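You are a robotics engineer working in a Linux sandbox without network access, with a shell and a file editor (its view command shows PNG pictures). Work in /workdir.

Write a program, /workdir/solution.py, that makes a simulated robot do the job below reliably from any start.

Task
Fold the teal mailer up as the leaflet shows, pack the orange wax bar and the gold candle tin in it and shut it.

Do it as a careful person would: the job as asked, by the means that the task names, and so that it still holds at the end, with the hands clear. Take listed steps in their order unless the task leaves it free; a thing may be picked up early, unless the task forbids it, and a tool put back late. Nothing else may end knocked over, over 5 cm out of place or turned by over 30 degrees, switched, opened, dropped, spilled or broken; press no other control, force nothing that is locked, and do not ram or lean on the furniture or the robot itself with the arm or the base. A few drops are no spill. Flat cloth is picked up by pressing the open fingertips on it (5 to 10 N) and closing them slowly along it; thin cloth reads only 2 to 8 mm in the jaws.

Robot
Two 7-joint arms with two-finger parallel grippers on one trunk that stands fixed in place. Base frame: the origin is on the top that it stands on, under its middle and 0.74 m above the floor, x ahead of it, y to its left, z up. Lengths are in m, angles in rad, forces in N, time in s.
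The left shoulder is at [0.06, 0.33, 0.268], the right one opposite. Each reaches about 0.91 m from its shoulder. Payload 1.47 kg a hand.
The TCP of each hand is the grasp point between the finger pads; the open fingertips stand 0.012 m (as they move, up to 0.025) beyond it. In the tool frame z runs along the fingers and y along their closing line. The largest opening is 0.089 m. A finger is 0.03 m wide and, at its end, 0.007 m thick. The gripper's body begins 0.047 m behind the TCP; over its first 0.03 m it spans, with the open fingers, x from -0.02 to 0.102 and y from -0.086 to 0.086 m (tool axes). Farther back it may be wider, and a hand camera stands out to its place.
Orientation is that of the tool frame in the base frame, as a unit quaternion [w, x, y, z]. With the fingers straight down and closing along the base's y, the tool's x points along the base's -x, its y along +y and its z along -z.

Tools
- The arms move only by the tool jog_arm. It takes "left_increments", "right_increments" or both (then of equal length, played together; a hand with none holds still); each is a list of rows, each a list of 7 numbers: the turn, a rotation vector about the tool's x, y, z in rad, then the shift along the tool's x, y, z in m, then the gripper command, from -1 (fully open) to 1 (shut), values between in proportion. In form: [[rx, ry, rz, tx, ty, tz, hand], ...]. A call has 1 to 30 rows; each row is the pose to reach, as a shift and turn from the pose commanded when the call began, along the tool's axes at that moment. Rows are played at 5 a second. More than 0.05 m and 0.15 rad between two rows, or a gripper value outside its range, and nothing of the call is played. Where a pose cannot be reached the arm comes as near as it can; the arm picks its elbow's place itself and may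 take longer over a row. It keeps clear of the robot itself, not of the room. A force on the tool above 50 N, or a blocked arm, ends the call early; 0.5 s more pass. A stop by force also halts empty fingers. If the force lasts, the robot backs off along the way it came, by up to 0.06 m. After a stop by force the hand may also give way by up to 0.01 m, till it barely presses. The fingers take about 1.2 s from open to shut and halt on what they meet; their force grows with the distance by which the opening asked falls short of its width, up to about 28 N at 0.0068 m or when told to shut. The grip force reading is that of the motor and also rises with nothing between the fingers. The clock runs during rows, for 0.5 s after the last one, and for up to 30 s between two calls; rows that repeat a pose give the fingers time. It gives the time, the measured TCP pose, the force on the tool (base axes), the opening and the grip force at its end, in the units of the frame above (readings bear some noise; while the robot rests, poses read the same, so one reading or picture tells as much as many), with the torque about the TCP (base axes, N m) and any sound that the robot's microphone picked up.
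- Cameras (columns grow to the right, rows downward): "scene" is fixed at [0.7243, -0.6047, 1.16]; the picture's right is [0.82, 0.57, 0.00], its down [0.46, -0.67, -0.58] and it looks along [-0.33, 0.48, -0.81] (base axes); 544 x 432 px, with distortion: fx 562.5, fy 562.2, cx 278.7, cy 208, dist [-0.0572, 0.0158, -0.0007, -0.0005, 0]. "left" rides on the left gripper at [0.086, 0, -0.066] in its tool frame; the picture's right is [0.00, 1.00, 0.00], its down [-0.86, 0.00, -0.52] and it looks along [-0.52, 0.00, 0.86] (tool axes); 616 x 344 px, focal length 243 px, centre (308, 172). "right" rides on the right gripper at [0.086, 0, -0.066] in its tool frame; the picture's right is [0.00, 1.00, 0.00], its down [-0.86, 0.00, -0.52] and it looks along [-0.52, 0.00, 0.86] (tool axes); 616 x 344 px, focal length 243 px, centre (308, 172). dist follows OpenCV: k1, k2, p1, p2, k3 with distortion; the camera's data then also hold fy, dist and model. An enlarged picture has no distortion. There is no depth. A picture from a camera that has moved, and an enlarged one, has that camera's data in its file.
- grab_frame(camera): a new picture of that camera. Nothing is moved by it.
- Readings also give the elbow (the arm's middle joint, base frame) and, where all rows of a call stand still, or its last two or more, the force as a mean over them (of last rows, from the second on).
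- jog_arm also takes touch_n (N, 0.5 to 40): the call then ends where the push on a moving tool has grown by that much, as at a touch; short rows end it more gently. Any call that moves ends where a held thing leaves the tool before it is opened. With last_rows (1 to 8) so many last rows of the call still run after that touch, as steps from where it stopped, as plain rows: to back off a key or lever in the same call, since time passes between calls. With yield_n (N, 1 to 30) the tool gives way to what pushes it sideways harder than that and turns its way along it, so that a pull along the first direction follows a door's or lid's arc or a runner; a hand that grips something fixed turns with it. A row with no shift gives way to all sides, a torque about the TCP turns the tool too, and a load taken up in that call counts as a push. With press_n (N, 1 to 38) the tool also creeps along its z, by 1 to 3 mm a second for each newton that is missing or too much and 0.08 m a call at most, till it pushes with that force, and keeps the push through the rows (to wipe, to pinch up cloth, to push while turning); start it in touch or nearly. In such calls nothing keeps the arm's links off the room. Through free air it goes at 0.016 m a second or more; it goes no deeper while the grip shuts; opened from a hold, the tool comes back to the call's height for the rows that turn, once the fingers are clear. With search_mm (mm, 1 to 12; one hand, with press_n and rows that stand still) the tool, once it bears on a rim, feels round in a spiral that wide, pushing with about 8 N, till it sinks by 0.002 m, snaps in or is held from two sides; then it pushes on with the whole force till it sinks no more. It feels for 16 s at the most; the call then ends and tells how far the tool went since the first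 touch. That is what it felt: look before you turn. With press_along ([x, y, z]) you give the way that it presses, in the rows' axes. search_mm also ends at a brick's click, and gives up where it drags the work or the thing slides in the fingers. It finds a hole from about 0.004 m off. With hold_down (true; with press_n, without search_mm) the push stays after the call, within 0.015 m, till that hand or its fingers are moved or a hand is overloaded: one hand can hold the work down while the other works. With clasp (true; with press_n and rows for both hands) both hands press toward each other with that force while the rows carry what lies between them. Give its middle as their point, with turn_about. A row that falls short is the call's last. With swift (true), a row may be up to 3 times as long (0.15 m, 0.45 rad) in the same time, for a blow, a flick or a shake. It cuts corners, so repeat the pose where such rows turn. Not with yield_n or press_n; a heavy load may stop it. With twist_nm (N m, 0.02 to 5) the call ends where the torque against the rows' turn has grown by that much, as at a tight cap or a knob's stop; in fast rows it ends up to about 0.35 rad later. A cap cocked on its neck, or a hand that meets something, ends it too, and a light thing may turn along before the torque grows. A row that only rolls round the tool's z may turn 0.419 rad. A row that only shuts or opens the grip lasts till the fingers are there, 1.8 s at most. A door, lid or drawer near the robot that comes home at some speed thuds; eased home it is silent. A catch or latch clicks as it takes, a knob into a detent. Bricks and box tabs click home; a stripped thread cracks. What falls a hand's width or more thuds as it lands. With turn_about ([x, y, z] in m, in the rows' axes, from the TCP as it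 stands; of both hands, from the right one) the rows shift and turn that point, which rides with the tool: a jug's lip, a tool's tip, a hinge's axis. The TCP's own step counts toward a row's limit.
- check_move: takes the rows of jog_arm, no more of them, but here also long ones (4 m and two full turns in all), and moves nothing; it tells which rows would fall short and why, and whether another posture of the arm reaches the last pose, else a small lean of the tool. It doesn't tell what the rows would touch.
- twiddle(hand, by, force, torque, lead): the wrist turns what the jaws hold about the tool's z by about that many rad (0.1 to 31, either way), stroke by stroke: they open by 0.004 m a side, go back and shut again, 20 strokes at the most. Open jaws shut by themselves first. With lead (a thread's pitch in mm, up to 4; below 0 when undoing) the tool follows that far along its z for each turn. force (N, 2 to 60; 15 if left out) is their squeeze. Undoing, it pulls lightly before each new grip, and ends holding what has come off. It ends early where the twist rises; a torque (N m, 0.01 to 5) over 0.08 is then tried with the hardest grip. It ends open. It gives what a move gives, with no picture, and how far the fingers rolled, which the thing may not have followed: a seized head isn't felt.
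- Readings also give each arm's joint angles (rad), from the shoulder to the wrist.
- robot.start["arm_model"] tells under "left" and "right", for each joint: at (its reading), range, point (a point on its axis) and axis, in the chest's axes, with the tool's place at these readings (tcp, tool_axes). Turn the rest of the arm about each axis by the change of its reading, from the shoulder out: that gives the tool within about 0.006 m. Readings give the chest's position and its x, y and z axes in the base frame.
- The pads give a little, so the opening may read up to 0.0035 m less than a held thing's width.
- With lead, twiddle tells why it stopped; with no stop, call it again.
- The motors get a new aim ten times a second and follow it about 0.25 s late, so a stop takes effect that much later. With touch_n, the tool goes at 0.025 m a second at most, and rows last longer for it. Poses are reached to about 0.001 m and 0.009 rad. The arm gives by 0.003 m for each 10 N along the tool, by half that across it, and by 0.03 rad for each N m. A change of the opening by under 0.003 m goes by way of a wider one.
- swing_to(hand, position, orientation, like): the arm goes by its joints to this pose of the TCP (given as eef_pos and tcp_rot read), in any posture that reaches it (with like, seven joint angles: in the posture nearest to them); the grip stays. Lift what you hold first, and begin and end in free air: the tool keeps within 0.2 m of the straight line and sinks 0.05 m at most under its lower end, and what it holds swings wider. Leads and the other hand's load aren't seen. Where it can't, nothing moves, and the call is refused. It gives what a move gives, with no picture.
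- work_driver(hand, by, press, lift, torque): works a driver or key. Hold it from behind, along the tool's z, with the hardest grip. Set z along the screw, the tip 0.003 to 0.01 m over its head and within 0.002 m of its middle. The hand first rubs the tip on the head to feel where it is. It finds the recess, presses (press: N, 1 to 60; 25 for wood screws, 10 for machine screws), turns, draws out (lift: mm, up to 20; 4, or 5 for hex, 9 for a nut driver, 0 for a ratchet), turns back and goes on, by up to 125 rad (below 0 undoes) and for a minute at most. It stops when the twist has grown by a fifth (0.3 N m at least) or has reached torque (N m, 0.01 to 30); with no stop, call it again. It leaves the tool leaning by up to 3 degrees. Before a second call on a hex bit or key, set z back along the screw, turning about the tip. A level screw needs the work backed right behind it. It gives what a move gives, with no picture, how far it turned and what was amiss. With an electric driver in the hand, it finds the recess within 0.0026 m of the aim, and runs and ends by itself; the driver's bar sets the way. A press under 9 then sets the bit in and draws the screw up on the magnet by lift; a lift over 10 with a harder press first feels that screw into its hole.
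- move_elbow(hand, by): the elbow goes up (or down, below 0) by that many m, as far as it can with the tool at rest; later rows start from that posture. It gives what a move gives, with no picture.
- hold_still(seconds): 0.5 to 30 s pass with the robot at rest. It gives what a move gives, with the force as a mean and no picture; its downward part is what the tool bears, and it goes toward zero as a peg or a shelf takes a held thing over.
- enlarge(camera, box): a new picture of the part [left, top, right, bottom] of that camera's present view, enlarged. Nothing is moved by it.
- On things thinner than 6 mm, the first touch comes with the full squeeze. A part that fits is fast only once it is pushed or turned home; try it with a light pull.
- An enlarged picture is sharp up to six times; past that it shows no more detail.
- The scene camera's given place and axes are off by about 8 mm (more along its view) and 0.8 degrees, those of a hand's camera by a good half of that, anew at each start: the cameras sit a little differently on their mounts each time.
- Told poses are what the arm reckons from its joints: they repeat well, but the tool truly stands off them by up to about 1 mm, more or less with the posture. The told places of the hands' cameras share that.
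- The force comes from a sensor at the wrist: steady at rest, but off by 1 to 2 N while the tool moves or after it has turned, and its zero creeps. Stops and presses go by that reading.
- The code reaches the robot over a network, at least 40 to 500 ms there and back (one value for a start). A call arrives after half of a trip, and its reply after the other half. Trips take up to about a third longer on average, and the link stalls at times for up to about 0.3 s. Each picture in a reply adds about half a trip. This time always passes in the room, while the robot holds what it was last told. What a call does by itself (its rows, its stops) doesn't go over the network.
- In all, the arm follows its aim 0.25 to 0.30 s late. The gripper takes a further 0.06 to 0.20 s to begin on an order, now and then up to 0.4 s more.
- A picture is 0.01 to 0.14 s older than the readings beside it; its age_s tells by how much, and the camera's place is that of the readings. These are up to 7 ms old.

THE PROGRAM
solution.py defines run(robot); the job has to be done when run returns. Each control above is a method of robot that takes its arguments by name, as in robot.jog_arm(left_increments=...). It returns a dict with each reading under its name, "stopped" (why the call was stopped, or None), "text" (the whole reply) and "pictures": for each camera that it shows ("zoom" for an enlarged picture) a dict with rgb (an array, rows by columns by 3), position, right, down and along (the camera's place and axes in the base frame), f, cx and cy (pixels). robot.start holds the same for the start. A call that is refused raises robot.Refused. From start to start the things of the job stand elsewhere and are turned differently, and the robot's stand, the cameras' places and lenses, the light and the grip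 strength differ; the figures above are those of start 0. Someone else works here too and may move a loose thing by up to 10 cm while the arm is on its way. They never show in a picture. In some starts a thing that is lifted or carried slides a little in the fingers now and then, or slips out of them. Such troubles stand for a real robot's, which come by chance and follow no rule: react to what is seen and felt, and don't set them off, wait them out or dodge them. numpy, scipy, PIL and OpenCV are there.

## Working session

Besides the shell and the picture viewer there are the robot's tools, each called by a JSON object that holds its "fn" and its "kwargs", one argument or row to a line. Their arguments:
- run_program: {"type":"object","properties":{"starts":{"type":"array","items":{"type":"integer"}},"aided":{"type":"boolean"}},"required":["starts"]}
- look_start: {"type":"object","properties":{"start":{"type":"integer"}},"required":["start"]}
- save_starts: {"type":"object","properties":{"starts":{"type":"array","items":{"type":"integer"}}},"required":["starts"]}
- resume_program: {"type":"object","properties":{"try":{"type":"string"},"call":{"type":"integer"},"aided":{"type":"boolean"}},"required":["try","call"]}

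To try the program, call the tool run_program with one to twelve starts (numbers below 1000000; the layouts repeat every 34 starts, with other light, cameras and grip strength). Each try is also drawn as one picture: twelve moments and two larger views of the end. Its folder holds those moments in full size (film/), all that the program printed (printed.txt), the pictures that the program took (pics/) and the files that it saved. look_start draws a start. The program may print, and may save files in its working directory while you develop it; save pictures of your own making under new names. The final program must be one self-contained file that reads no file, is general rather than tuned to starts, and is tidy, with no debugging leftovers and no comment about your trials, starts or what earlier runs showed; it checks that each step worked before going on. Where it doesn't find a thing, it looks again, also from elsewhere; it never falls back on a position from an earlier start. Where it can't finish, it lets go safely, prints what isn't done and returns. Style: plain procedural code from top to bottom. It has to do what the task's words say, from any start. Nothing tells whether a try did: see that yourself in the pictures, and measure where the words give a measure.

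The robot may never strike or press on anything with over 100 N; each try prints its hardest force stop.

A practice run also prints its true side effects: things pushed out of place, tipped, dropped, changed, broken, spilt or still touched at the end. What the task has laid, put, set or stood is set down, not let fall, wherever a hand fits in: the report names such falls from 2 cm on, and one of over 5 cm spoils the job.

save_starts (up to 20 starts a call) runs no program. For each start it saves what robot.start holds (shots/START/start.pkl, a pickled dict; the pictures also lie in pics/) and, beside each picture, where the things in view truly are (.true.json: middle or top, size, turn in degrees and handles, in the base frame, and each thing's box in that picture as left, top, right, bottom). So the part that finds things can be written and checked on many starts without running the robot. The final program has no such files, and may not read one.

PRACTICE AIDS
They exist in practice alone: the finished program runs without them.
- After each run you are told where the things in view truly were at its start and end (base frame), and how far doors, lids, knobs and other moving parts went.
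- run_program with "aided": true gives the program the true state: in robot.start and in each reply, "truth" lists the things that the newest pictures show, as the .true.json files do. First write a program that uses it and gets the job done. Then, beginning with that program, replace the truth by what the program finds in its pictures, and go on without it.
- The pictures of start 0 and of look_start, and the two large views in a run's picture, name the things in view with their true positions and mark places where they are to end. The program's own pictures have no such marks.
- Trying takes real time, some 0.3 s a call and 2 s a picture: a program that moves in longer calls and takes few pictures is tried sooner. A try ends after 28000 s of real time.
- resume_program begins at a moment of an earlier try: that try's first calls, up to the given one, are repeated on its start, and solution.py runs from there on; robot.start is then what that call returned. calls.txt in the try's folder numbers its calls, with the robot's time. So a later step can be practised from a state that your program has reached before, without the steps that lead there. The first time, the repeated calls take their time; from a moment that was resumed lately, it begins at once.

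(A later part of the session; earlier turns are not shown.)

```bash
cd /workdir && cat prog/b_vision.py
```

```text
# ---------------------------------------------------------------- the mailer's shape

def blank_panels():
    """name: (parent, a point of its crease, the way it extends, its outline), all lying flat."""
    def both_halves(half):
        return half + [(-u, v) for u, v in reversed(half)]

    panels = {
        "floor": (None, None, None, both_halves([(98.3, -56.5), (98.3, 56.5)])),
        "front": ("floor", (0, -56.5), (0, -1), both_halves([(95, -56.5), (95, -119), (10, -119), (5, -109)])),
        "back": ("floor", (0, 56.5), (0, 1), both_halves([(95, 56.5), (95, 119.1)])),
        "lid": ("back", (0, 119.1), (0, 1), both_halves([(87.2, 119.1), (87.2, 229.5)])),
        "flap": ("lid", (0, 229.5), (0, 1), both_halves([(81, 229.5), (80, 268), (75, 279), (64, 284)]))}
    ear = [(95, 59.5), (141, 59.5), (146.5, 64), (146.5, 101), (121, 115), (95, 116.5)]
    wing = [(87.2, 121.5), (100, 125), (112, 133), (124, 145), (139.5, 168), (139.5, 201), (87.2, 221)]
    for side in (1, -1):
        for name, parent, outline in (
                ("front ear", "front", [(u, -v) for u, v in ear]),
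                ("back ear", "back", ear),
                ("wing", "lid", wing),
                ("outer", "floor", [(98.3, -57.5), (161.3, -57.5), (161.3, 57.5), (98.3, 57.5)]),
                ("top", ("outer", side), [(161.3, -53.5), (168.1, -53.5), (168.1, 53.5), (161.3, 53.5)]),
                ("inner", ("top", side), [(168.1, -53.5), (229, -50), (229, 50), (168.1, 53.5)])):
            panels[name, side] = (parent, (side * outline[0][0], 0), (side, 0),
                                  [(side * u, v) for u, v in outline])
    return panels


PANELS = blank_panels()


def folded_panels(fold):
    """Each panel's corners and normal in the mailer's frame, for these crease angles."""
    placed, shape = {}, []
    for name, (parent, crease, way, outline) in PANELS.items():
        matrix, shift = placed.get(parent, (np.eye(3), 1.5 * UP))
        if fold.get(name):
            step, pivot = turn([way[1], -way[0], 0], fold[name]), np.r_[crease, 0]
            matrix, shift = matrix @ step, shift + matrix @ (pivot - step @ pivot)
        placed[name] = matrix, shift
        shape.append((np.array(outline) @ matrix[:, :2].T + shift, matrix[:, 2]))
    return shape


# ---------------------------------------------------------------- cameras

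def take_view(hand):
    """A picture from a hand's camera, sorted into teal, warm-coloured and black parts."""
    view = dict(command("grab_frame", camera=hand)["pictures"][hand], hand=hand)
    rgb = cv2.GaussianBlur(view["rgb"].astype(np.float32), (0, 0), 0.6)
    palest = rgb[rgb.min(2) >= np.percentile(rgb.min(2), 85)]
    white = state["white"].setdefault(hand, np.median(palest, 0))
    red, green, blue = np.moveaxis(rgb * white.mean() / white, 2, 0)
    view["teal"] = (green - red) / (green + red + 20) - 0.1
    view["warm"] = (red - blue) / (red + blue + 20) > 0.25
    view["hue"] = (green - blue) / np.maximum(red - blue, 1)
    view["black"] = (red < 0.4 * palest.mean()) & (red < 1.7 * blue + 10) & (view["teal"] < 0)
    votes = np.where(view["teal"] > 0, 1, np.where(view["black"], 0, -1)).astype(np.float32)
    view["votes"] = cv2.resize(votes, None, fx=0.25, fy=0.25, interpolation=cv2.INTER_AREA)
    return view


def camera_of(view, mounts=None):
    """The camera's place and axes, corrected for how it sits on its mount."""
    mount = (mounts or state["mounts"])[view["hand"]]
    axes = np.column_stack([view["right"], view["down"], view["along"]])
    return np.array(view["position"]) * 1000 + axes @ mount[:3], axes @ rotation(np.radians(mount[3:]))


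def to_pixels(view, camera, points):
    seen = (points - camera[0]) @ camera[1]
    return view["f"] * seen[:, :2] / np.maximum(seen[:, 2:], 5) + [view["cx"], view["cy"]]


def to_plane(view, pixels, height):
    """Where the rays through these pixels meet a level plane."""
    place, axes = camera_of(view)
    rays = np.c_[(pixels - [view["cx"], view["cy"]]) / view["f"], np.ones(len(pixels))] @ axes.T
    return place + rays * (height - place[2]) / np.minimum(rays[:, 2:], -1e-3)


def sample(image, pixels, outside=np.nan):
    return ndimage.map_coordinates(image.astype(np.float32), [pixels[..., 1], pixels[..., 0]],
                                   order=1, cval=outside)


def climb(score, start, steps, rounds):
    """Maximise a score by trying steps along each number, halving them round by round."""
    best = np.array(start, float)
    top = score(best)
    for size in 0.5 ** np.arange(rounds):
        for _ in range(12):
            trials = [best + sign * size * step for step in np.diag(steps) for sign in (1, -1)]
            scores = [score(trial) for trial in trials]
            if max(scores) <= top:
                break
            best, top = trials[int(np.argmax(scores))], max(scores)
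    return best, top


# ---------------------------------------------------------------- seeing the mailer

def seen_faces(view, box, shape, mounts=None):
    """The camera and the card faces turned toward it, in the frame of a mailer lying at `box`."""
    place, axes = camera_of(view, mounts)
    back = turn(UP, -box[2])
    place = back @ (place - [box[0], box[1], 0])
    return (place, back @ axes), [corners + 1.5 * normal * np.sign((place - corners[0]) @ normal)
                                  for corners, normal in shape]


def silhouette(view, box, shape, shrink):
    camera, faces = seen_faces(view, box, shape)
    mask = np.zeros(np.array(view["teal"].shape) // shrink, np.uint8)
    for face in faces:
        pixels = (to_pixels(view, camera, face) + 0.5) / shrink - 0.5
        cv2.fillPoly(mask, [np.round(pixels * 16).astype(np.int32)], 1, shift=4)
    return mask


def overlap(views, box, shape):
    return sum(view["votes"][silhouette(view, box, shape, 4) > 0].sum() for view in views)


def outline_pixels(view, box, shape, mounts, slide=0.0):
    """Pixels of points 5 mm apart along all panel edges."""
    camera, faces = seen_faces(view, box, shape, mounts)
    starts = np.vstack(faces)
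    edges = np.vstack([np.roll(face, -1, 0) for face in faces]) - starts
    counts = (np.linalg.norm(edges, axis=1) / 5 + 0.13).astype(int)
    along = np.concatenate([(np.arange(count) + 0.5 + slide) / count for count in counts])
    return to_pixels(view, camera, starts.repeat(counts, 0) + edges.repeat(counts, 0) * along[:, None])


def match_outline(view, box, shape, mounts, span):
    """Which outline points can be seen, their normals, and how far out the teal's rim lies (nan: none)."""
    pixels = outline_pixels(view, box, shape, mounts)
    normals = (outline_pixels(view, box, shape, mounts, 0.1) - pixels) @ [[0, 1], [-1, 0]]
    normals /= np.linalg.norm(normals, axis=1, keepdims=True) + 1e-9
    mask = silhouette(view, box, shape, 1)
    facing = sample(mask, pixels - 2.5 * normals) - sample(mask, pixels + 2.5 * normals)
    chosen = np.flatnonzero(np.abs(np.nan_to_num(facing)) > 0.9)
    normals = normals[chosen] * np.sign(facing[chosen, None])
    steps = np.arange(-span - 2.0, span + 3)
    probes = pixels[chosen, None] + normals[:, None] * steps[:, None]
    teal, black = sample(view["teal"], probes), sample(view["black"], probes, 1) > 0.5
    inner, outer = teal[:, 1:-3], teal[:, 2:-2]
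    rim = (inner > 0) & (outer <= 0) & (teal[:, :-4] > 0) & (teal[:, 4:] <= 0) & ~black[:, 4:]
    offsets = np.where(rim, steps[1:-3] + inner / np.maximum(inner - outer, 1e-6), np.inf)
    offsets = np.take_along_axis(offsets, np.abs(offsets).argmin(1)[:, None], 1)[:, 0]
    clear = ~(black[:, span] | black[:, span + 4]) | (np.abs(offsets) < 2)
    return chosen[clear], normals[clear], np.where(np.isfinite(offsets), offsets, np.nan)[clear]


def fit_outline(views, box, calibrate):
    """Fit the mailer's place, its bent creases and perhaps the camera mounts to the teal's rim.

    Gives the share of the visible outline that matches, then box, fold and mounts.
    """
    bent = list(state["fold"])
    spread = np.r_[15, 15, 6, [4] * len(bent), [3, 3, 3, 0.3, 0.3, 0.3] * 2 * calibrate]

    def unpack(numbers):
        change = numbers * spread
        fold = {name: state["fold"][name] + change[3 + k] for k, name in enumerate(bent)}
        mounts = dict(zip(SIDE, change[-12:].reshape(2, 6))) if calibrate else state["mounts"]
        return box + change[:3], fold, mounts

    def along_normals(numbers):
        place, fold, mounts = unpack(numbers)
        shape = folded_panels(fold)
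        return np.concatenate([(outline_pixels(view, place, shape, mounts)[chosen] * normals).sum(1)
                               for view, (chosen, normals, _) in zip(views, matches)])

    numbers, nudges = np.zeros(len(spread)), np.eye(len(spread))
    for span in (16, 12, 8, 5, 3, 3):
        place, fold, mounts = unpack(numbers)
        matches = [match_outline(view, place, folded_panels(fold), mounts, span) for view in views]
        offsets = np.nan_to_num(np.concatenate([match[2] for match in matches]), nan=1e3)
        weights = 0.3 / (1 + (offsets / (0.45 * span)) ** 2) ** 2
        here = along_normals(numbers)
        slope = np.array([along_normals(numbers + 0.01 * nudge) - here for nudge in nudges]) / 0.01
        numbers = numbers + np.linalg.solve((slope * weights) @ slope.T + nudges,
                                            (slope * weights) @ offsets - numbers)
    return ((np.abs(offsets) < 2).sum() / max(len(offsets), 80),) + unpack(numbers)


def search_mailer(views, reach, swivel):
    """The place near the expected one at which the mailer's shape covers the most teal."""
    shape = folded_panels(state["fold"])
    shifts, swivels = np.arange(-reach, reach + 1, 50), np.arange(-swivel, swivel + 1, 20)
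    grid = [state["box"] + change for change in itertools.product(shifts, shifts, swivels)]
    grid.sort(key=lambda box: -overlap(views, box, shape))
    peaks = [climb(lambda box: overlap(views, box, shape), box, [20, 20, 8], 4) for box in grid[:4]]
    return max(peaks, key=lambda peak: peak[1])[0]


def look():
    """Find the mailer again with both hand cameras; gives the views, or None if it is not seen."""
    views = [take_view(hand) for hand in SIDE]
    fits = [fit_outline(views, state["box"], False)]
    if fits[0][0] < 0.7:
        fits.append(fit_outline(views, search_mailer(views, 100, 40), False))
    share, box, fold, _ = max(fits, key=lambda fit: fit[0])
    if share < 0.45:
        return None
    state["box"], state["fold"] = box, fold
    return views


def crease_angle(views, name, candidates):
    """The candidate angle of a crease that suits the views best; the first one wins a near tie."""
    scores = [overlap(views, state["box"], folded_panels({**state["fold"], name: angle}))
              for angle in candidates]
    scores[0] += 6
    return candidates[int(np.argmax(scores))]


def find_table_edge(views):
    """The x at which the pale table top ends in front of the work place, or None."""
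    xs, ys = np.arange(200.0, 600), np.arange(WORK_Y - 150.0, WORK_Y + 200, 5)
    grid = np.array([(x, y, 0) for y in ys for x in xs])
    found = []
    for view in views:
        pixels = to_pixels(view, camera_of(view), grid).reshape(len(ys), len(xs), 2)
        blue = np.where((view["teal"] > 0) | view["black"], np.nan, view["rgb"][..., 2])
        profile = sample(blue, pixels)
        drop = np.nan_to_num(profile[:, :-6] - profile[:, 6:])
        found += list(xs[drop.argmax(1) + 3][drop.max(1) > 0.2 * state["white"][view["hand"]][2]])
    found = np.array(found)
    agreeing = max((found[np.abs(found - x) < 5] for x in found), key=len, default=[])
    return float(np.median(agreeing)) if len(agreeing) >= 20 else None


# ---------------------------------------------------------------- seeing the goods

GOODS = {
    "wax bar": {"rim": np.array([(45, 21), (-45, 21), (-45, -21), (45, -21)]),
                "height": 17, "width": 42, "hues": (0.25, 0.72), "slot": -32},
    "candle tin": {"rim": np.array([(27 * cos(a), 27 * sin(a)) for a in range(0, 360, 15)]),
                   "height": 20, "width": 54, "hues": (0.55, 1.1), "slot": 32}}


def see_good(view, name, foot=0):
    """(x, y, heading) of a good whose underside is at height `foot`, or None."""
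    good, camera = GOODS[name], camera_of(view)
    rows, columns = np.nonzero(view["warm"] & ~view["black"])
    spots = to_plane(view, np.c_[columns, rows], 0)
    on_table = (spots[:, 0] < state["edge"] - 3) & (np.abs(spots[:, 1]) < 470)
    mask = np.zeros(view["warm"].shape, np.uint8)
    mask[rows[on_table], columns[on_table]] = 1
    labels, _ = ndimage.label(cv2.dilate(mask, np.ones((3, 3), np.uint8)))
    labels *= mask

    def likeness(place):
        rim = good["rim"] @ turn(UP, place[2])[:2, :2].T + place[:2]
        corners = np.vstack([np.c_[rim, np.full(len(rim), foot + z)] for z in (0, good["height"])])
        model = cv2.convexHull(to_pixels(view, camera, corners).astype(np.float32))
        shared = cv2.intersectConvexConvex(model, hull)[0]
        return shared / (cv2.contourArea(model) + cv2.contourArea(hull) - shared)

    best = None, 0.68
    for label in np.flatnonzero(np.bincount(labels.ravel())[1:] > 40) + 1:
        patch = labels == label
        if good["hues"][0] < np.median(view["hue"][patch]) < good["hues"][1]:
            pixels = np.argwhere(patch)[:, ::-1].astype(np.float32)
            hull = cv2.convexHull(pixels)
            x, y, _ = to_plane(view, pixels, foot + good["height"] / 2).mean(0)
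            start = max((np.array([x, y, heading]) for heading in range(0, 180, 20)), key=likeness)
            best = max(best, climb(likeness, start, [6, 6, 8], 5), key=lambda fit: fit[1])
    return best[0]
```

```bash
cd /workdir && cat prog/c_tray.py
```

```text
# ---------------------------------------------------------------- handling the mailer

def resting(side):
    """A pose beside the mailer that is clear of it and has it in view."""
    return tip((side * 175, -70, 160), outward(side, 8, -8, 20), 80)


def survey_pose(side, second=False):
    if second:
        return np.array([260.0, side * 160 - 60, 240]), pointing_down(side * 90), 89
    return np.array([345.0, side * 180 - 40, 280]), pointing_down(0), 89


def locate():
    """Find the mailer from where the hands are, or else from higher up."""
    views = look()
    if views is None:
        free = {hand: state[hand] for hand in SIDE if hand != state["holder"]}
        move({hand: [with_gap(shifted(pose, SIDE[hand] * 30, -20, 80), 80)] for hand, pose in free.items()})
        views = look()
        move({hand: [pose] for hand, pose in free.items()})
    if views is None:
        raise RuntimeError("the mailer is not seen in the shape that it should have")
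    return views


def approach(hand, route):
    """Follow a route to just short of the mailer, and follow the mailer if it has moved meanwhile."""
    go(hand, *route())
    for _ in range(3):
        locate()
        if length(route()[-1][0] - state[hand][0]) < 8:
            return
        go(hand, *route()[-2:])


def hold_front(side, u=50, axes=lambda side: outward(side, 15)):
    """Pinch the upright front wall from above with the hand of this side."""
    hand = HAND[side]
    for _ in range(3):
        approach(hand, lambda: [tip((side * (u + 15), -70, 125), axes(side), 40),
                                tip((side * u, -59, 90), axes(side), 40)])
        go(hand, *[tip((side * u, v, z), axes(side), 40) for v, z in ((-59, 80), (-59, 28), (-56.5, 28))])
        go(hand, tip((side * u, -56.5, 28), axes(side)))
        if 1.5 < gap_of(hand) < 6:
            state["holder"], state["fold"]["front"] = hand, 90
            return
        go(hand, tip((side * u, -59, 28), axes(side), 40), tip((side * u, -59, 90), axes(side), 40))
    raise RuntimeError("the front wall could not be gripped")


def let_go():
    """Open the holding hand, draw it straight back and rest it."""
    hand = state["holder"]
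    position, axes, _ = state[hand]
    set_gap(hand, 30)
    state["holder"] = None
    go(hand, (position - 70 * axes[:, 2], axes, 30), resting(SIDE[hand]))


def slide_to(inset, y, heading):
    """Slide the held mailer to `inset` behind the table's edge; the other hand keeps pace."""
    goal = np.array([state["edge"] - inset, y, heading], float)
    steps = int(max(length((goal - state["box"])[:2]) / 14, abs(goal[2] - state["box"][2]) / 3.5)) + 1
    local = {hand: (to_box(state[hand][0]), box_axes().T @ state[hand][1]) for hand in SIDE}
    routes = {hand: [] for hand in SIDE}
    for box in np.linspace(state["box"], goal, steps + 1)[1:]:
        state["box"] = box
        for hand, (position, axes) in local.items():
            routes[hand].append((to_base(position), box_axes() @ axes, state[hand][2]))
    move(routes)


def hold_at(side, inset, y, heading, **grip):
    """End with the mailer at the given place and its front wall held by the hand of this side."""
    for _ in range(4):
        if state["holder"] not in (None, HAND[side]):
            let_go()
        if state["holder"] is None:
            hold_front(side, **grip)
        slide_to(inset, y, heading)
        goal = state["box"]
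        locate()
        if gap_of(HAND[side]) > 1.5 and length(state["box"] - goal) < 10:
            return
        let_go()
    raise RuntimeError("the mailer does not stay in the grip")


def press_down(hand, force):
    """Press the resting fingertips down, and a little toward the shoulder so that they do not skid."""
    way = 0.4 * unit((state["shoulder"][hand] - state[hand][0]) * [1, 1, 0]) - UP
    for _ in range(3):
        lack = force - force_on(hand)[2]
        if lack < 4:
            return
        position, axes, gap = state[hand]
        go(hand, (position + way * lack / 2.2, axes, gap), speed=30)


def overfold(hand, end, pushing):
    """Push the front (-1) or back (+1) wall on to well past upright, as card springs back."""
    asked = 135
    for _ in range(5):
        position, axes, _ = measured(hand)
        _, v, z = to_box(position + axes @ [-15, 0, tip_reach(0)])
        lack = 145.5 - atan2(z - 1.5, end * v - 56.5)
        if lack < 1 or length(force_on(hand)) > 22:
            break
        asked += min(8, lack)
        go(hand, pushing(asked), speed=30)
    dwell(6)


# ---------------------------------------------------------------- folding the tray

def survey():
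    """Find the flat blank and the table's edge, and calibrate the hand cameras on the blank."""
    for side in (-1, 1):
        swing(HAND[side], survey_pose(side))
    views = []
    for lift in (0, 60):
        for second in (False, True):
            move({HAND[side]: [shifted(survey_pose(side, second), dz=lift)] for side in HAND})
            views += [take_view(hand) for hand in SIDE]
        state["box"] = np.array([220.0, -60, 90])
        share, box, _, mounts = fit_outline(views[-4:], search_mailer(views[-2:], 200, 180), True)
        if share > 0.6:
            state.update(box=box, mounts=mounts)
            state["edge"] = find_table_edge(views[-2:])
            if state["edge"] is not None:
                return
    raise RuntimeError("the flat mailer and a table edge before it were not both found")


def drag_to_edge():
    """Draw the blank with one fingertip until its front wall overhangs the table."""
    axes, slip = pointing_down(45, 8), 1.7
    go("right", (np.array([state["edge"] + 20, WORK_Y - 170, 230]), pointing_down(-45), 80))
    for _ in range(12):
        middle = state["box"][:2]
        lack = [state["edge"] - 80 + 0.7 * abs(state["box"][2] - 90), WORK_Y] - middle
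        if abs(lack[0]) < 8 and abs(lack[1]) < 12:
            return
        stroke = lack * slip * [abs(lack[1]) < 35, 1]
        stroke *= min(1, 1 / length(stroke / [90, 140]))
        start = np.r_[np.maximum(middle - stroke / 2, [160, -1000]), 0] - axes @ [15, 0, tip_reach(0)]
        go("left", (start + 50 * UP, axes, 0))
        locate()
        if length(state["box"][:2] - middle) < 15:
            go("left", (start + 12 * UP, axes, 0), (start + 1.5 * UP, axes, 0),
               (start + np.r_[stroke, 1.5], axes, 0), speed=50)
            go("left", shifted(state["left"], dz=50))
            state["box"] = state["box"] + np.r_[stroke / slip, 0]
            locate()
    raise RuntimeError("the blank could not be drawn to the table's edge")


def raise_front_wall():
    def pushing(angle):
        radius, back = (62.5, -14) if angle <= 45 else (48.5, 0)
        point = (-22, -56.5 - radius * cos(angle) - 1.5 * sin(angle), 1.5 + radius * sin(angle) - 1.5 * cos(angle))
        return tip(point, stance(-90, 0, -45), 0, (-15, 0, back))

    def pinning(z):
        return tip((10, 30, z), stance(-15, 15, 10), 0, (15, 0, 0))

    for _ in range(3):
        if "front" not in state["fold"]:
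            drag_to_edge()
        before = state["box"]
        move({"left": [pinning(45)], "right": [tip((-22, -170, 60), stance(-90, 0, -45))]})
        locate()
        if length(state["box"] - before) > 8:
            continue
        go("left", pinning(12), pinning(-3), speed=50)
        press_down("left", 20)
        go("right", tip((-22, -140, -22), stance(-90, 0, -45), 0, (-15, 0, 0)), pushing(-8))
        go("right", *[pushing(angle) for angle in range(0, 136, 5)], speed=100)
        overfold("right", -1, pushing)
        go("right", *[pushing(angle) for angle in range(140, 60, -10)], speed=100)
        move({hand: [shifted(state[hand], dz=80), resting(SIDE[hand])] for hand in SIDE})
        state["fold"]["front"] = 85
        if crease_angle(locate(), "front", (85, 45, 0)) == 85:
            return
        del state["fold"]["front"]
    raise RuntimeError("the front wall does not stand")


def raise_back_wall():
    """Tip the blank up by its front wall, catch the lid from below, press the floor flat and push on."""
    def behind(angle, radius):
        return (np.interp(angle, [45, 90], [15, 70]), 56.5 + radius * cos(angle) + 1.5 * sin(angle),
                1.5 + radius * sin(angle) - 1.5 * cos(angle))

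    def pushing(angle):
        axes = stance(90, np.interp(angle, [45, 90, 140], [0, -15, -5]), np.interp(angle, [115, 145], [45, 20]))
        return tip(behind(angle, np.interp(angle, [45, 80, 95], [205, 140, 52])), axes, 0, (-15, 0, 0))

    def corridor(x, y, heading):
        return np.array([x, y, 240.0]), pointing_down(heading), 0

    def holding(z=28, gap=0):
        return tip((35, -56.5, z), stance(0), gap)

    def pinning(z):
        return tip((135, -23, z), stance(0, 35), 0, (15, 0, 0))

    if abs(state["box"][2] - 90) > 12:
        hold_at(-1, 62, WORK_Y, 90)
    hold_at(1, 18, WORK_Y, 90, u=35, axes=outward)
    go("right", corridor(330, -260, 0), corridor(220, -170, 110), corridor(170, -125, 180), tip((15, 300, 150), stance(90, 0, 45)))
    go("left", *[pitched(holding(), -18, 0, angle) for angle in range(3, 40, 3)])
    go("right", pitched(pitched(pushing(45), -58, 0, -32), -18, 0, 32))
    go("left", pitched(holding(), -18, 0, 32))
    state["box"] = np.array([state["edge"] - 62, state["box"][1], 90])
    move({"left": [pitched(holding(), -58, 0, 32)], "right": [pushing(45)]}, speed=50)
    set_gap("left", 36)
    state["holder"] = None
    go("left", pitched(holding(100, 36), -58, 0, 32), pinning(90), pinning(35))
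    go("left", pinning(4), speed=40)
    press_down("left", 22)
    state["fold"]["back"] = 45
    look()
    go("right", *[pushing(angle) for angle in (50, 55, 60, 65, 70, 75, 80, 83, 86, 89, 92, 95)], speed=100)
    go("right", *[pushing(angle) for angle in range(100, 136, 5)], speed=100)
    overfold("right", 1, pushing)
    go("right", *[pushing(angle) for angle in range(140, 99, -10)], speed=100)
    move({"left": [shifted(state["left"], 20, 0, 110), resting(1)],
          "right": [tip((60, 100, 75), stance(90, 0, 30)), tip((30, 135, 150), stance(90)),
                    tip((20, 135, 275), stance(90))]})
    swing("right", shifted(resting(-1), 100, 0, 170))
    go("right", resting(-1))
    state["fold"].update(back=85, lid=3)
    if crease_angle(locate(), "back", (85, 45, 0)) != 85:
        raise RuntimeError("the back wall does not stand")


def straighten_back_wall(side):
    """Push the lid from behind until the back wall stands upright."""
    axes = outward(side, 15)
    for reach in (52, 35, 15):
        if state["fold"]["back"] >= 84:
            return
        go(HAND[side], *[tip((side * u, v, z), axes)
                         for u, v, z in ((200, 0, 150), (190, 125, 145), (135, 125, 135))])
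        go(HAND[side], tip((side * 135, reach, 135), axes), speed=100)
        go(HAND[side], tip((side * 135, 85, 135), axes), tip((side * 200, 85, 150), axes),
           tip((side * 200, 0, 150), axes), resting(side))
        state["fold"]["back"] = 86
        locate()


def fold_ears(side):
    def pushing(end, angle, radius, z, axes):
        point = (side * (95 + radius * cos(angle) + 1.5 * sin(angle)),
                 end * (57.5 + end - radius * sin(angle) + 1.5 * cos(angle)), z)
        return tip_against(point, (side * sin(angle), end * cos(angle), 0), axes)

    def front(angle):
        axes = outward(side, 12, np.interp(angle, [90, 140], [-12, -4]), np.interp(angle, [60, 140], [0, 50]))
        return pushing(-1, angle, 38, 28, axes)

    def back(angle):
        forward, lean = np.interp(angle, [20, 110], [0, 85]), np.interp(angle, [20, 110], [38, 25])
        axes = pointing_down(state["box"][2] - 90 + side * (90 - forward), lean)
        return pushing(1, angle, np.interp(angle, [0, 90], [42, 36]), np.interp(angle, [20, 70], [27, 22]), axes)

    hand = HAND[side]
    for _ in range(2):
        go(hand, shifted(front(-45), dz=45), front(-45))
        go(hand, *[front(angle) for angle in range(-33, 148, 10)], speed=100)
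        dwell(4)
        go(hand, *[front(angle) for angle in range(140, 69, -10)], shifted(front(65), dz=50))
        go(hand, tip((side * 185, 40, 80), back(0)[1]), shifted(back(-40), side * 45, 0, 5), back(-40))
        go(hand, *[back(angle) for angle in range(-33, 148, 10)], speed=100)
        dwell(4)
        go(hand, *[back(angle) for angle in range(140, 69, -10)], shifted(back(65), side * 20, -20, 50),
           resting(side))
        ears = [("front ear", side), ("back ear", side)]
        state["fold"].update(dict.fromkeys(ears, 85))
        views = locate()
        if all(crease_angle(views, ear, (85, 20, 0)) == 85 for ear in ears):
            return straighten_back_wall(side)
    raise RuntimeError("an ear still stands out")


def fold_all_ears():
    hold_at(1, 35, WORK_Y, 120, u=68, axes=lambda side: stance(180, 25))
    fold_ears(-1)
    slide_to(40, WORK_Y, 95)
    hold_at(-1, 35, WORK_Y, 70)
    fold_ears(1)


def roll_side_wall(side):
    """Lift the outer wall, roll the inner wall over the ears and push till its tabs click home."""
    def lifting(angle):
        point = (side * (98 + 105 * cos(angle) + 8 * sin(angle)), -53, 1.5 + 105 * sin(angle) - 1.5 * cos(angle))
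        return tip(point, stance(-90, 0, -45), 0, (-15, 0, -16))

    def tipping(angle):
        point = (side * (95 + 44 * cos(angle) + 11 * sin(angle)), -54.5, 64.5 + 44 * sin(angle) - 8 * cos(angle))
        ahead = np.interp(angle, [90, 120], [0, 16])
        return tip(point, stance(-90, 0, -45), 0, (ahead - 15, 0, ahead - 16))

    def rolling(angle):
        twist, radius = np.interp(angle, [150, 190], [0, 1]), np.interp(angle, [150, 230], [44, 50])
        axes = outward(side, np.interp(angle, [200, 250], [0, -8]), 40 * twist - 45, 90 - 90 * twist)
        normal = np.array([side * sin(angle), 0, -cos(angle)])
        margin = 5 + np.abs(axes.T @ box_axes() @ normal) @ [15, 6.5, 0]
        return tip([side * (95 + radius * cos(angle)), 30 * twist - 45, 64.5 + radius * sin(angle)]
                   + margin * normal, axes)

    def pushing(u):
        return tip((side * u, -15, np.interp(u, [72, 114], [21, 26.5])), outward(side, -8, -5), 0, (15, 0, 0))

    def over(u, v, z):
        return tip((side * u, v, z), outward(side, 0, -5))

    hand = HAND[side]
    hold_at(-side, 33, WORK_Y, 90)
    straighten_back_wall(side)
    clicks = state["clicks"]
    go(hand, tip((side * 201, -110, 60), stance(-90, 0, -45)),
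       tip((side * 201, -85, -18), stance(-90, 0, -45), 0, (-15, 0, 0)), lifting(-5))
    go(hand, *[lifting(angle) for angle in range(5, 86, 10)], *[tipping(angle) for angle in range(100, 141, 10)],
       *[rolling(angle) for angle in range(150, 241, 10)], speed=100)
    for force in (18, 24, 30):
        go(hand, pushing(72), pushing(102), speed=30)
        for u in range(106, 127, 4):
            if -side * force_on(hand)[0] > force or state["clicks"] >= clicks + 2:
                break
            go(hand, pushing(u), speed=30)
        go(hand, over(60, -15, 24), speed=60)
        go(hand, over(60, -10, 80), over(85, 0, 80))
        go(hand, over(85, 0, 60), speed=30)
        if state["clicks"] >= clicks + 2:
            go(hand, over(85, -20, 120), resting(side))
            state["fold"].update({(name, side): 90 for name in ("front ear", "back ear", "outer", "top", "inner")})
            return
        go(hand, over(85, 0, 80), over(25, -15, 80), over(25, -15, 24))
    raise RuntimeError("the tabs of a side wall did not click home")


def roll_both_side_walls():
    roll_side_wall(1)
    roll_side_wall(-1)
```

```bash
cd /workdir && cat prog/d_pack.py prog/e_lid.py prog/z_dev.py; cat tools/mk tools/s
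```

```text
# ---------------------------------------------------------------- packing

def parked(side):
    return np.array([540.0, side * 270, 400]), pointing_down(0), 80


def beside_tray(lean=15, z=100):
    return tip((200, -5, z), stance(-90, 0, -lean), 85)


def clearance(hand, joints, others):
    """The least room that an arm posture leaves to the mast, arm bases, mailer, goods and joint limits."""
    points, axes, tcp, tool = arm_links(hand, joints)
    forearm = points[4] + axes[4] * ((points[3] - points[4]) @ axes[4])
    elbow = [(points[2], 60)] + [(p + axes[3] * k, 60) for p in (points[3], forearm) for k in (-85, 85)]
    arm = [(forearm + (points[4] - forearm) * k, 55) for k in (0.25, 0.5, 0.75, 1)]
    gripper = [(tcp + tool @ ball[:3], ball[3]) for ball in (
        (0, 0, -90, 50), (0, 0, -160, 50), (0, 0, -250, 50), (93, 0, -78, 33),
        (0, 70, -50, 18), (0, -70, -50, 18), (-40, 0, -100, 25))]

    def to_block(point, low, high):
        return length(point - np.clip(point, low, high))

    limits = np.array(state["model"][hand]["range"])
    room = [min((joints - limits[:, 0]).min(), (limits[:, 1] - joints).min(), joints[5]) * 200 - 20]
    for point, radius in elbow + arm + gripper:
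        room += [length(point[:2]) - 25 - radius, to_block(point, (20, 0, 0), (20, 0, 110)) - 55 - radius,
                 480 - point[1] - radius]
    for point, radius in arm + gripper:
        room += [to_block(to_box(point), (-140, 55, 0), (140, 70, 230)) - radius,
                 to_block(to_box(point), (-100, -60, 0), (100, 60, 66)) - radius]
    for point, radius in gripper:
        room += [to_block(point, top * [1, 1, 0], top) - 85 - radius for top in state["shoulder"].values()]
        room += [length(point - np.r_[other[:2], 0]) - 28 - radius for other in others]
    return min(room)


def choose_grasp(name, place, others):
    """The hand and pose that take a good across its width with the most room on the way."""
    if name == "wax bar":
        headings = [(place[2] + flip + skew, abs(skew)) for flip in (0, 180) for skew in (0, -15, 15, -30, 30)]
    else:
        headings = [(heading, 0) for heading in range(-120, 121, 30)]
    choices = []
    for hand in SIDE:
        first = plain_posture(hand, beside_tray())
        for (heading, skew), lean in itertools.product(headings, (12, 20, 28)):
            if cos(heading) < -0.8:
                continue
            axes = pointing_down(heading, lean)
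            position = np.r_[place[:2], 2 + 15 * sin(lean)] - axes[:, 2] * tip_reach(GOODS[name]["width"])
            joints, room = first, 30
            for pose in rows_between(beside_tray(), (position + 40 * UP, axes, 0), 1, 6) + [(position, axes, 0)]:
                joints, miss = solve_joints(hand, joints, pose, 2)
                room = min(room, clearance(hand, joints, others), 60 - miss)
            choices.append((room - skew / 3 - abs(joints[6]) - lean / 8, hand, (position, axes, 85)))
    return max(choices, key=lambda choice: choice[0])[1:]


def find_goods(names):
    """Look over the table until the first of these goods is seen; gives all that were seen."""
    lookouts = [("left", 340, 200, 0), ("left", 400, 300, 0), ("left", 300, 100, -50), ("right", 400, -300, 0)]
    for hand, x, y, heading in lookouts:
        swing(hand, (np.array([max(x, state["edge"] - 60), y, 280.0]), pointing_down(heading), 89))
        view = take_view(hand)
        seen = {name: place for name in names if (place := see_good(view, name)) is not None}
        if names[0] in seen:
            return seen
    raise RuntimeError("the " + names[0] + " was not found")


def pick_up(names):
    """Try to lift the first of these goods; gives the hand that holds it, or None."""
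    name, width = names[0], GOODS[names[0]]["width"]
    seen = find_goods(names)
    place = seen.pop(name)
    hand, (position, axes, gap) = choose_grasp(name, place, list(seen.values()))
    go(HAND[-SIDE[hand]], parked(-SIDE[hand]))
    swing(hand, shifted(beside_tray(), 0, -60, 160))
    go(hand, beside_tray(), (position + 45 * UP, axes, gap))
    near = see_good(take_view(hand), name)
    if near is not None and length((near - place)[:2]) < 25:
        position = position + np.r_[(near - place)[:2], 0]
        go(hand, (position + 30 * UP, axes, gap), (position, axes, gap), speed=80)
        set_gap(hand, 0)
        if abs(gap_of(hand) - width) < 5:
            go(hand, (position + 28 * UP, axes, 0), speed=60)
            return hand
        set_gap(hand, gap)
        go(hand, (position + 45 * UP, axes, gap))
    go(hand, beside_tray(), shifted(beside_tray(), 0, -60, 160), parked(SIDE[hand]))
    return None


def put_in(hand, name):
    """Carry a held good low over the table, then over the side wall, and set it down; False if it got lost."""
    good = GOODS[name]
    lean = np.degrees(np.arccos(-state[hand][1][2, 2]))
    height = 2 + 15 * sin(lean)

    def held():
        return abs(gap_of(hand) - good["width"]) < 5

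    go(hand, with_gap(beside_tray(lean, height + 28), 0), speed=150)
    if not held():
        return False
    place = see_good(take_view(hand), name, 28)
    offset = 0 if place is None else np.clip(to_box(np.r_[place[:2], 0])[1] + 5, -20, 20)
    state["holder"] = hand
    locate()
    state["holder"] = None
    axes = stance(-90, -7 * np.sign(good["slot"]), -min(lean, 22))
    go(hand, *[tip((u, v, height + z), axes) for u, v, z in ((190, -5, 80), (good["slot"], -5, 80),
                                                             (good["slot"], 4 - offset, 76))], speed=150)
    if not held():
        return False
    go(hand, tip((good["slot"], 4 - offset, height + 22), axes), speed=80)
    play({hand: rows_between(state[hand], shifted(state[hand], dz=-19), 15)}, touch_n=3)
    placed = held()
    set_gap(hand, good["width"] + 9)
    go(hand, shifted(state[hand], 0, -8, 85), speed=120)
    return placed


def pack_goods():
    hold_at(1, 66, WORK_Y - 20, 90)
    let_go()
    move({hand: [parked(SIDE[hand])] for hand in SIDE})
    names = list(GOODS)
    for _ in range(10):
        hand = pick_up(names)
        if hand is not None:
            if put_in(hand, names[0]):
                names.pop(0)
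            go(hand, shifted(state[hand], 0, -50, 110), parked(SIDE[hand]))
        if not names:
            return
    raise RuntimeError("the " + names[0] + " could not be brought into the mailer")


# ---------------------------------------------------------------- shutting the lid

def on_lid(u, radius):
    """The point of the open lid that lies `radius` above its hinge."""
    back, lid = state["fold"]["back"], state["fold"]["back"] + state["fold"]["lid"]
    return np.array([u, 56.5 + 62.6 * cos(back) + radius * cos(lid), 1.5 + 62.6 * sin(back) + radius * sin(lid)])


def hold_flap(side):
    hand = HAND[side]
    for _ in range(3):
        approach(hand, lambda: [tip((side * 150, -30, 255), outward(side, 15), 50),
                                tip(on_lid(side * 55, 128) + 63 * UP, outward(side, 15), 50)])
        go(hand, tip(on_lid(side * 40, 128), outward(side, 15), 50))
        go(hand, tip(on_lid(side * 40, 128), outward(side, 15)))
        if 1.5 < gap_of(hand) < 6:
            state["holder"] = hand
            return
        go(hand, with_gap(state[hand], 50), with_gap(shifted(state[hand], dz=70), 50))
    raise RuntimeError("the tuck flap could not be gripped")


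def fold_wing(side):
    def pushing(angle):
        point = on_lid(side * 87.2, 66) + [side * (42 * cos(angle) + 1.5 * sin(angle)),
                                           1.5 * cos(angle) - 42 * sin(angle), 0]
        axes = outward(side, np.interp(angle, [0, 70], [3, 15]), np.interp(angle, [30, 120], [-8, -22]))
        return tip_against(point, (side * sin(angle), cos(angle), 0), axes)

    hand = HAND[side]
    hold_flap(-side)
    for _ in range(2):
        go(hand, tip((side * 172, 0, 150), pushing(0)[1]), shifted(pushing(-35), side * 36, 3), pushing(-35))
        go(hand, *[pushing(angle) for angle in range(-20, 141, 10)], speed=100)
        dwell(5)
        go(hand, *[pushing(angle) for angle in range(130, 69, -10)],
           tip((side * 150, -10, 150), pushing(70)[1]), resting(side))
        state["fold"]["wing", side] = 81
        if crease_angle(locate(), ("wing", side), (81, 40, 0)) == 81:
            return
    raise RuntimeError("a wing of the lid still stands out")


def fold_wings_and_flap():
    move({hand: [resting(SIDE[hand])] for hand in SIDE})
    hold_at(-1, 66, -20, 90)
    let_go()
    fold_wing(1)
    set_gap("right", 40)
    state["holder"] = None
    go("right", shifted(state["right"], -15, 0, 60), tip((-170, -20, 240), outward(-1, 15), 40), resting(-1))
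    fold_wing(-1)

    go("right", *[tip((u, -15, z), outward(-1, 15), 0, (-15, 0, 0)) for u, z in ((-135, 120), (-95, 80))])
    go("right", shifted(state["right"], dz=-17), speed=30)
    _, v, z = on_lid(0, 110.4)
    gripping = state["left"]
    go("left", *[pitched(gripping, v, z, angle) for angle in range(10, 101, 10)])
    dwell(4)
    go("left", *[pitched(gripping, v, z, angle) for angle in range(90, 59, -10)])
    set_gap("left", 30)
    position, axes, _ = state["left"]
    go("left", (position - 60 * axes[:, 2], axes, 30), tip((30, -10, 270), stance(0, 8), 46))
    state["holder"], state["fold"]["flap"] = "right", 57
    if crease_angle(locate(), "flap", (57, 20, 0)) != 57:
        raise RuntimeError("the tuck flap is not creased")


def shut_lid():
    """Cup lid and flap between the open fingers, lead the flap in behind the front wall, press home."""
    def cupping(slope, tuck):
        droop, radius = tuck - slope, np.interp(slope, [20, 60], [30, 41])
        point = (10, 61.5 - 110.4 * cos(slope) - radius * cos(droop) - 1.5 * sin(droop),
                 64 + 110.4 * sin(slope) - radius * sin(droop) + 1.5 * cos(droop))
        return tip(point, stance(0, 8, np.interp(slope, [30, 60, 88], [-21, -6, 12])), 46, (0, 23, 0))

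    def pressing(slope, above=0):
        return tip((-62, 61.5 - 80 * cos(slope), 65.5 + 80 * sin(slope) + above), outward(-1, 20), 0, (15, 0, 0))

    go("left", tip((10, 50, 250), cupping(88, 58)[1], 46), cupping(88, 58))
    go("left", *[cupping(slope, tuck) for slope, tuck in ((75, 75), (60, 100), (45, 108), (35, 108), (28, 108),
                                                          (20, 108))], speed=50)
    go("right", shifted(state["right"], dz=45), pressing(22, 12), pressing(22))
    set_gap("left", 60)
    go("left", shifted(state["left"], 10, -15, 50), resting(1))
    go("right", pressing(10), pressing(0), pressing(0, -3), speed=40)
    dwell(4)
    go("right", pressing(0, 40), resting(-1))
    state["holder"] = None
    state["fold"].update(dict.fromkeys(("back", "lid", "flap", ("wing", 1), ("wing", -1)), 90))
    if crease_angle(locate(), "lid", (90, 80, 60, 30)) != 90:
        raise RuntimeError("the lid stands open")


# ---------------------------------------------------------------- the job

STEPS = (("finding the mailer", survey),
         ("raising the front wall", raise_front_wall),
         ("raising the back wall", raise_back_wall),
         ("folding the four ears in", fold_all_ears),
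         ("rolling and locking the side walls", roll_both_side_walls),
         ("packing the wax bar and the candle tin", pack_goods),
         ("folding the lid's wings and tuck flap", fold_wings_and_flap),
         ("shutting the lid", shut_lid))


def begin(robot):
    model, chest = robot.start["arm_model"], np.array(robot.start["chest position"]) * 1000
    state.update(robot=robot, reading=robot.start, model=model, chest=chest, clicks=0, holder=None,
                 box=np.zeros(3), fold={}, white={}, mounts={hand: np.zeros(6) for hand in SIDE},
                 shoulder={hand: chest + np.array(model[hand]["point"][0]) * 1000 for hand in SIDE})
    state.update({hand: measured(hand) for hand in SIDE})


def stand_clear():
    """Open both hands and draw them back along their fingers."""
    for hand in SIDE:
        position, axes, gap = state[hand]
        try:
            set_gap(hand, min(89, max(gap, gap_of(hand) + 15)))
            go(hand, (position - 80 * axes[:, 2], axes, state[hand][2]), speed=80)
        except (RuntimeError, state["robot"].Refused) as trouble:
            print("The", hand, "hand could not draw back:", trouble)


def run(robot):
    begin(robot)
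    for number, (_, step) in enumerate(STEPS):
        try:
            step()
        except (RuntimeError, robot.Refused) as trouble:
            stand_clear()
            print("Stopped:", trouble)
            print("Not done:", "; ".join(title for title, _ in STEPS[number:]))
            return
    print("The mailer is folded, packed and shut.")


# ================= development hooks
import json as _json, pickle as _pickle, traceback as _tb, sys as _sys
_D={'n':0,'truth':{}}
def _say(*a):
    with open('say.txt','a') as f: print(*a,file=f)
def _f(v,d=0): return '('+' '.join(f'{x:.{d}f}' for x in v)+')'
_SH={'front wall':'F','back wall':'B','left front ear':'fe-','right front ear':'fe+','left back ear':'be-','right back ear':'be+','left outer wall':'o-','left wall top':'t-','left inner wall':'i-','right outer wall':'o+','right wall top':'t+','right inner wall':'i+','lid':'lid','left lid wing':'w-','right lid wing':'w+','tuck flap':'tk'}
def _angles(all=False):
    T=_D['truth']; L=_D.setdefault('last',{}); s=[]
    for k,v in _SH.items():
        if k in T and abs(T[k]['now']-(0 if all else L.get(k,0)))>1.5: s.append(f"{v}={T[k]['now']:.0f}"); L[k]=T[k]['now']
    for k,v in (('teal mailer','M'),('orange wax bar','bar'),('gold candle tin','tin')):
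        if k in T:
            m=T[k]; x=np.r_[np.array(m['centre'])*1000,m['yaw'],m['tilt']]
            if all or np.abs(x-L.get(k,1e9)).max()>1.5: s.append(v+_f(x)); L[k]=x
    return ' '.join(s)
_command,_play,_look,_fit,_see,_crease,_choose=command,play,look,fit_outline,see_good,crease_angle,choose_grasp
def _who():
    f=_sys._getframe(2)
    while f.f_code.co_name in ('go','move','set_gap','play','look','locate','command','dwell','<genexpr>','<dictcomp>'): f=f.f_back
    return f.f_code.co_name[:12]
def command(name,**k):
    r=_command(name,**k); _D['n']+=1
    for t in r.get('truth') or []: t['n']=_D['n']; _D['truth'][t['name'].replace('teal mailer ','')]=t
    with open('log.jsonl','a') as f: f.write(_json.dumps({'n':_D['n'],'name':name,'args':k,'r':{a:b for a,b in r.items() if a!='pictures'}})+'\n')
    if name!='grab_frame':
        _D['extra']=[l.split(': ',1)[-1][:110] for l in r['text'].split('\n') if 'out of reach' in l or not l.startswith(('left','right','chest','time_s','hardest','stop'))]
        if r['stopped']: _D['extra'].append('STOP '+r['stopped'][:70])
        if name!='jog_arm': _say(_D['n'],f"{r['time_s']:.0f}s",_who(),name,k.get('hand',''),'|',_angles(),'!!'+str(_D['extra']) if _D['extra'] else '')
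    return r
def play(paths,**o):
    s=_play(paths,**o); r=state['reading']; m=''
    for h in SIDE:
        if h in paths:
            e=box_axes().T@(measured(h)[0]-paths[h][-1][0]); q=np.array(r[h+'_joint angles']); lim=np.array(state['model'][h]['range'])
            m+=' '+h[0].upper()+(' e'+_f(e) if length(e)>2.5 else '')+(f' g{gap_of(h):.1f}' if abs(gap_of(h)-state[h][2])>1 else '')
            if min((q-lim[:,0]).min(),(lim[:,1]-q).min())<0.15 or abs(q[2])>1.3 or q[5]<0.15: m+=' q'+_f(q,1)
        if length(force_on(h))>6.5: m+=f' F{h[0]}'+_f(force_on(h))
    _say(_D['n'],f"{r['time_s']:.0f}s",_who()+m,'|',_angles(),'!!'+str(_D['extra']) if _D['extra'] else '')
    return s
def _k(n): return n if isinstance(n,str) else ''.join(w[0] for w in n[0].split())+'+-'[n[1]<0]
def fit_outline(views,box,cal):
    with open('fits.pkl','ab') as f: _pickle.dump((_D['n'],[(v['hand'],v['position']) for v in views],{k:state.get(k) for k in ('fold','mounts','white','edge')},box,cal,_D['truth']),f)
    o=_fit(views,box,cal); m=_D['truth'].get('teal mailer')
    _say(_D['n'],'  fit %.2f'%o[0],_f(o[1],1),'d'+_f(o[1]-box),'err'+_f(o[1]-[m['centre'][0]*1000,m['centre'][1]*1000,m['yaw']],1) if m and m['n']>=_D['n']-2 else '',' '.join(f'{_k(k)}={v:.0f}' for k,v in o[2].items() if k in ('back','lid') or abs(v-state['fold'][k])>3))
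    return o
def see_good(view,name,*a):
    o=_see(view,name,*a); m=[t for k,t in _D['truth'].items() if k in ('orange '+name,'gold '+name)]
    _say(_D['n'],'  see',name,a or '',None if o is None else _f(o),('true'+_f(np.r_[np.array(m[0]['centre'])*1000,m[0]['yaw']%180])) if m else ''); return o
def crease_angle(views,name,c):
    o=_crease(views,name,c); s=np.array([overlap(views,state["box"],folded_panels({**state["fold"],name:a})) for a in c]); _say('   check',_k(name),o,_f(s-s[0])); return o
def choose_grasp(*a):
    o=_choose(*a); R=o[1][1]; _say('   grasp',o[0],'heading %.0f lean %.0f'%(atan2(R[1,0],R[0,0]),np.degrees(np.arccos(-R[2,2])))); return o
def run(robot):
    first=0
    if _RESUME:
        first,n,st=_pickle.loads(_RESUME); state.update(st,robot=robot); _D['n']=n
        for t in robot.start.get('truth') or []: t['n']=n; _D['truth'][t['name'].replace('teal mailer ','')]=t
    else: begin(robot)
    for k in range(first,_LAST):
        _pickle.dump((k,_D['n'],{a:b for a,b in state.items() if a!='robot'} | {'reading':{a:b for a,b in state['reading'].items() if a not in ('pictures','truth')}}),open(f'stage{k}.pkl','wb'))
        _say('==',k,STEPS[k][1].__name__,'call',_D['n'],'edge',state.get('edge'),_angles(True))
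        try: STEPS[k][1]()
        except Exception as e:
            _say('FAILED',repr(e) if isinstance(e,(RuntimeError,robot.Refused)) else _tb.format_exc())
            for c in ('left','right','scene'): command('grab_frame',camera=c)
            return
    _pickle.dump((_LAST,_D['n'],{a:b for a,b in state.items() if a!='robot'} | {'reading':{a:b for a,b in state['reading'].items() if a not in ('pictures','truth')}}),open(f'stage{_LAST}.pkl','wb'))
    _say('== END call',_D['n'],_angles(True))
#!/bin/bash
# mk final | mk [last] [run stage]
cd /workdir
cat prog/[a-y]_*.py > solution.py
if [ "$1" != final ]; then
python - "$@" >> solution.py <<'P'
import sys,glob,pickle
a=sys.argv[1:]; R=None
if len(a)>1:
    R=open(glob.glob(f'runs/{a[1]}*/stage{a[2]}.pkl')[0],'rb').read(); print('resume at call',pickle.loads(R)[1],file=sys.stderr)
print('_LAST=',a[0] if a else 'len(STEPS)'); print('_RESUME=',R)
P
cat prog/z_dev.py >> solution.py
fi
python -m py_compile solution.py
#!/bin/bash
d=$(ls -dt /workdir/runs/* | head -1); echo $d; date +%T; cat $(find $d -name say.txt) | cut -c1-${1:-330}
```

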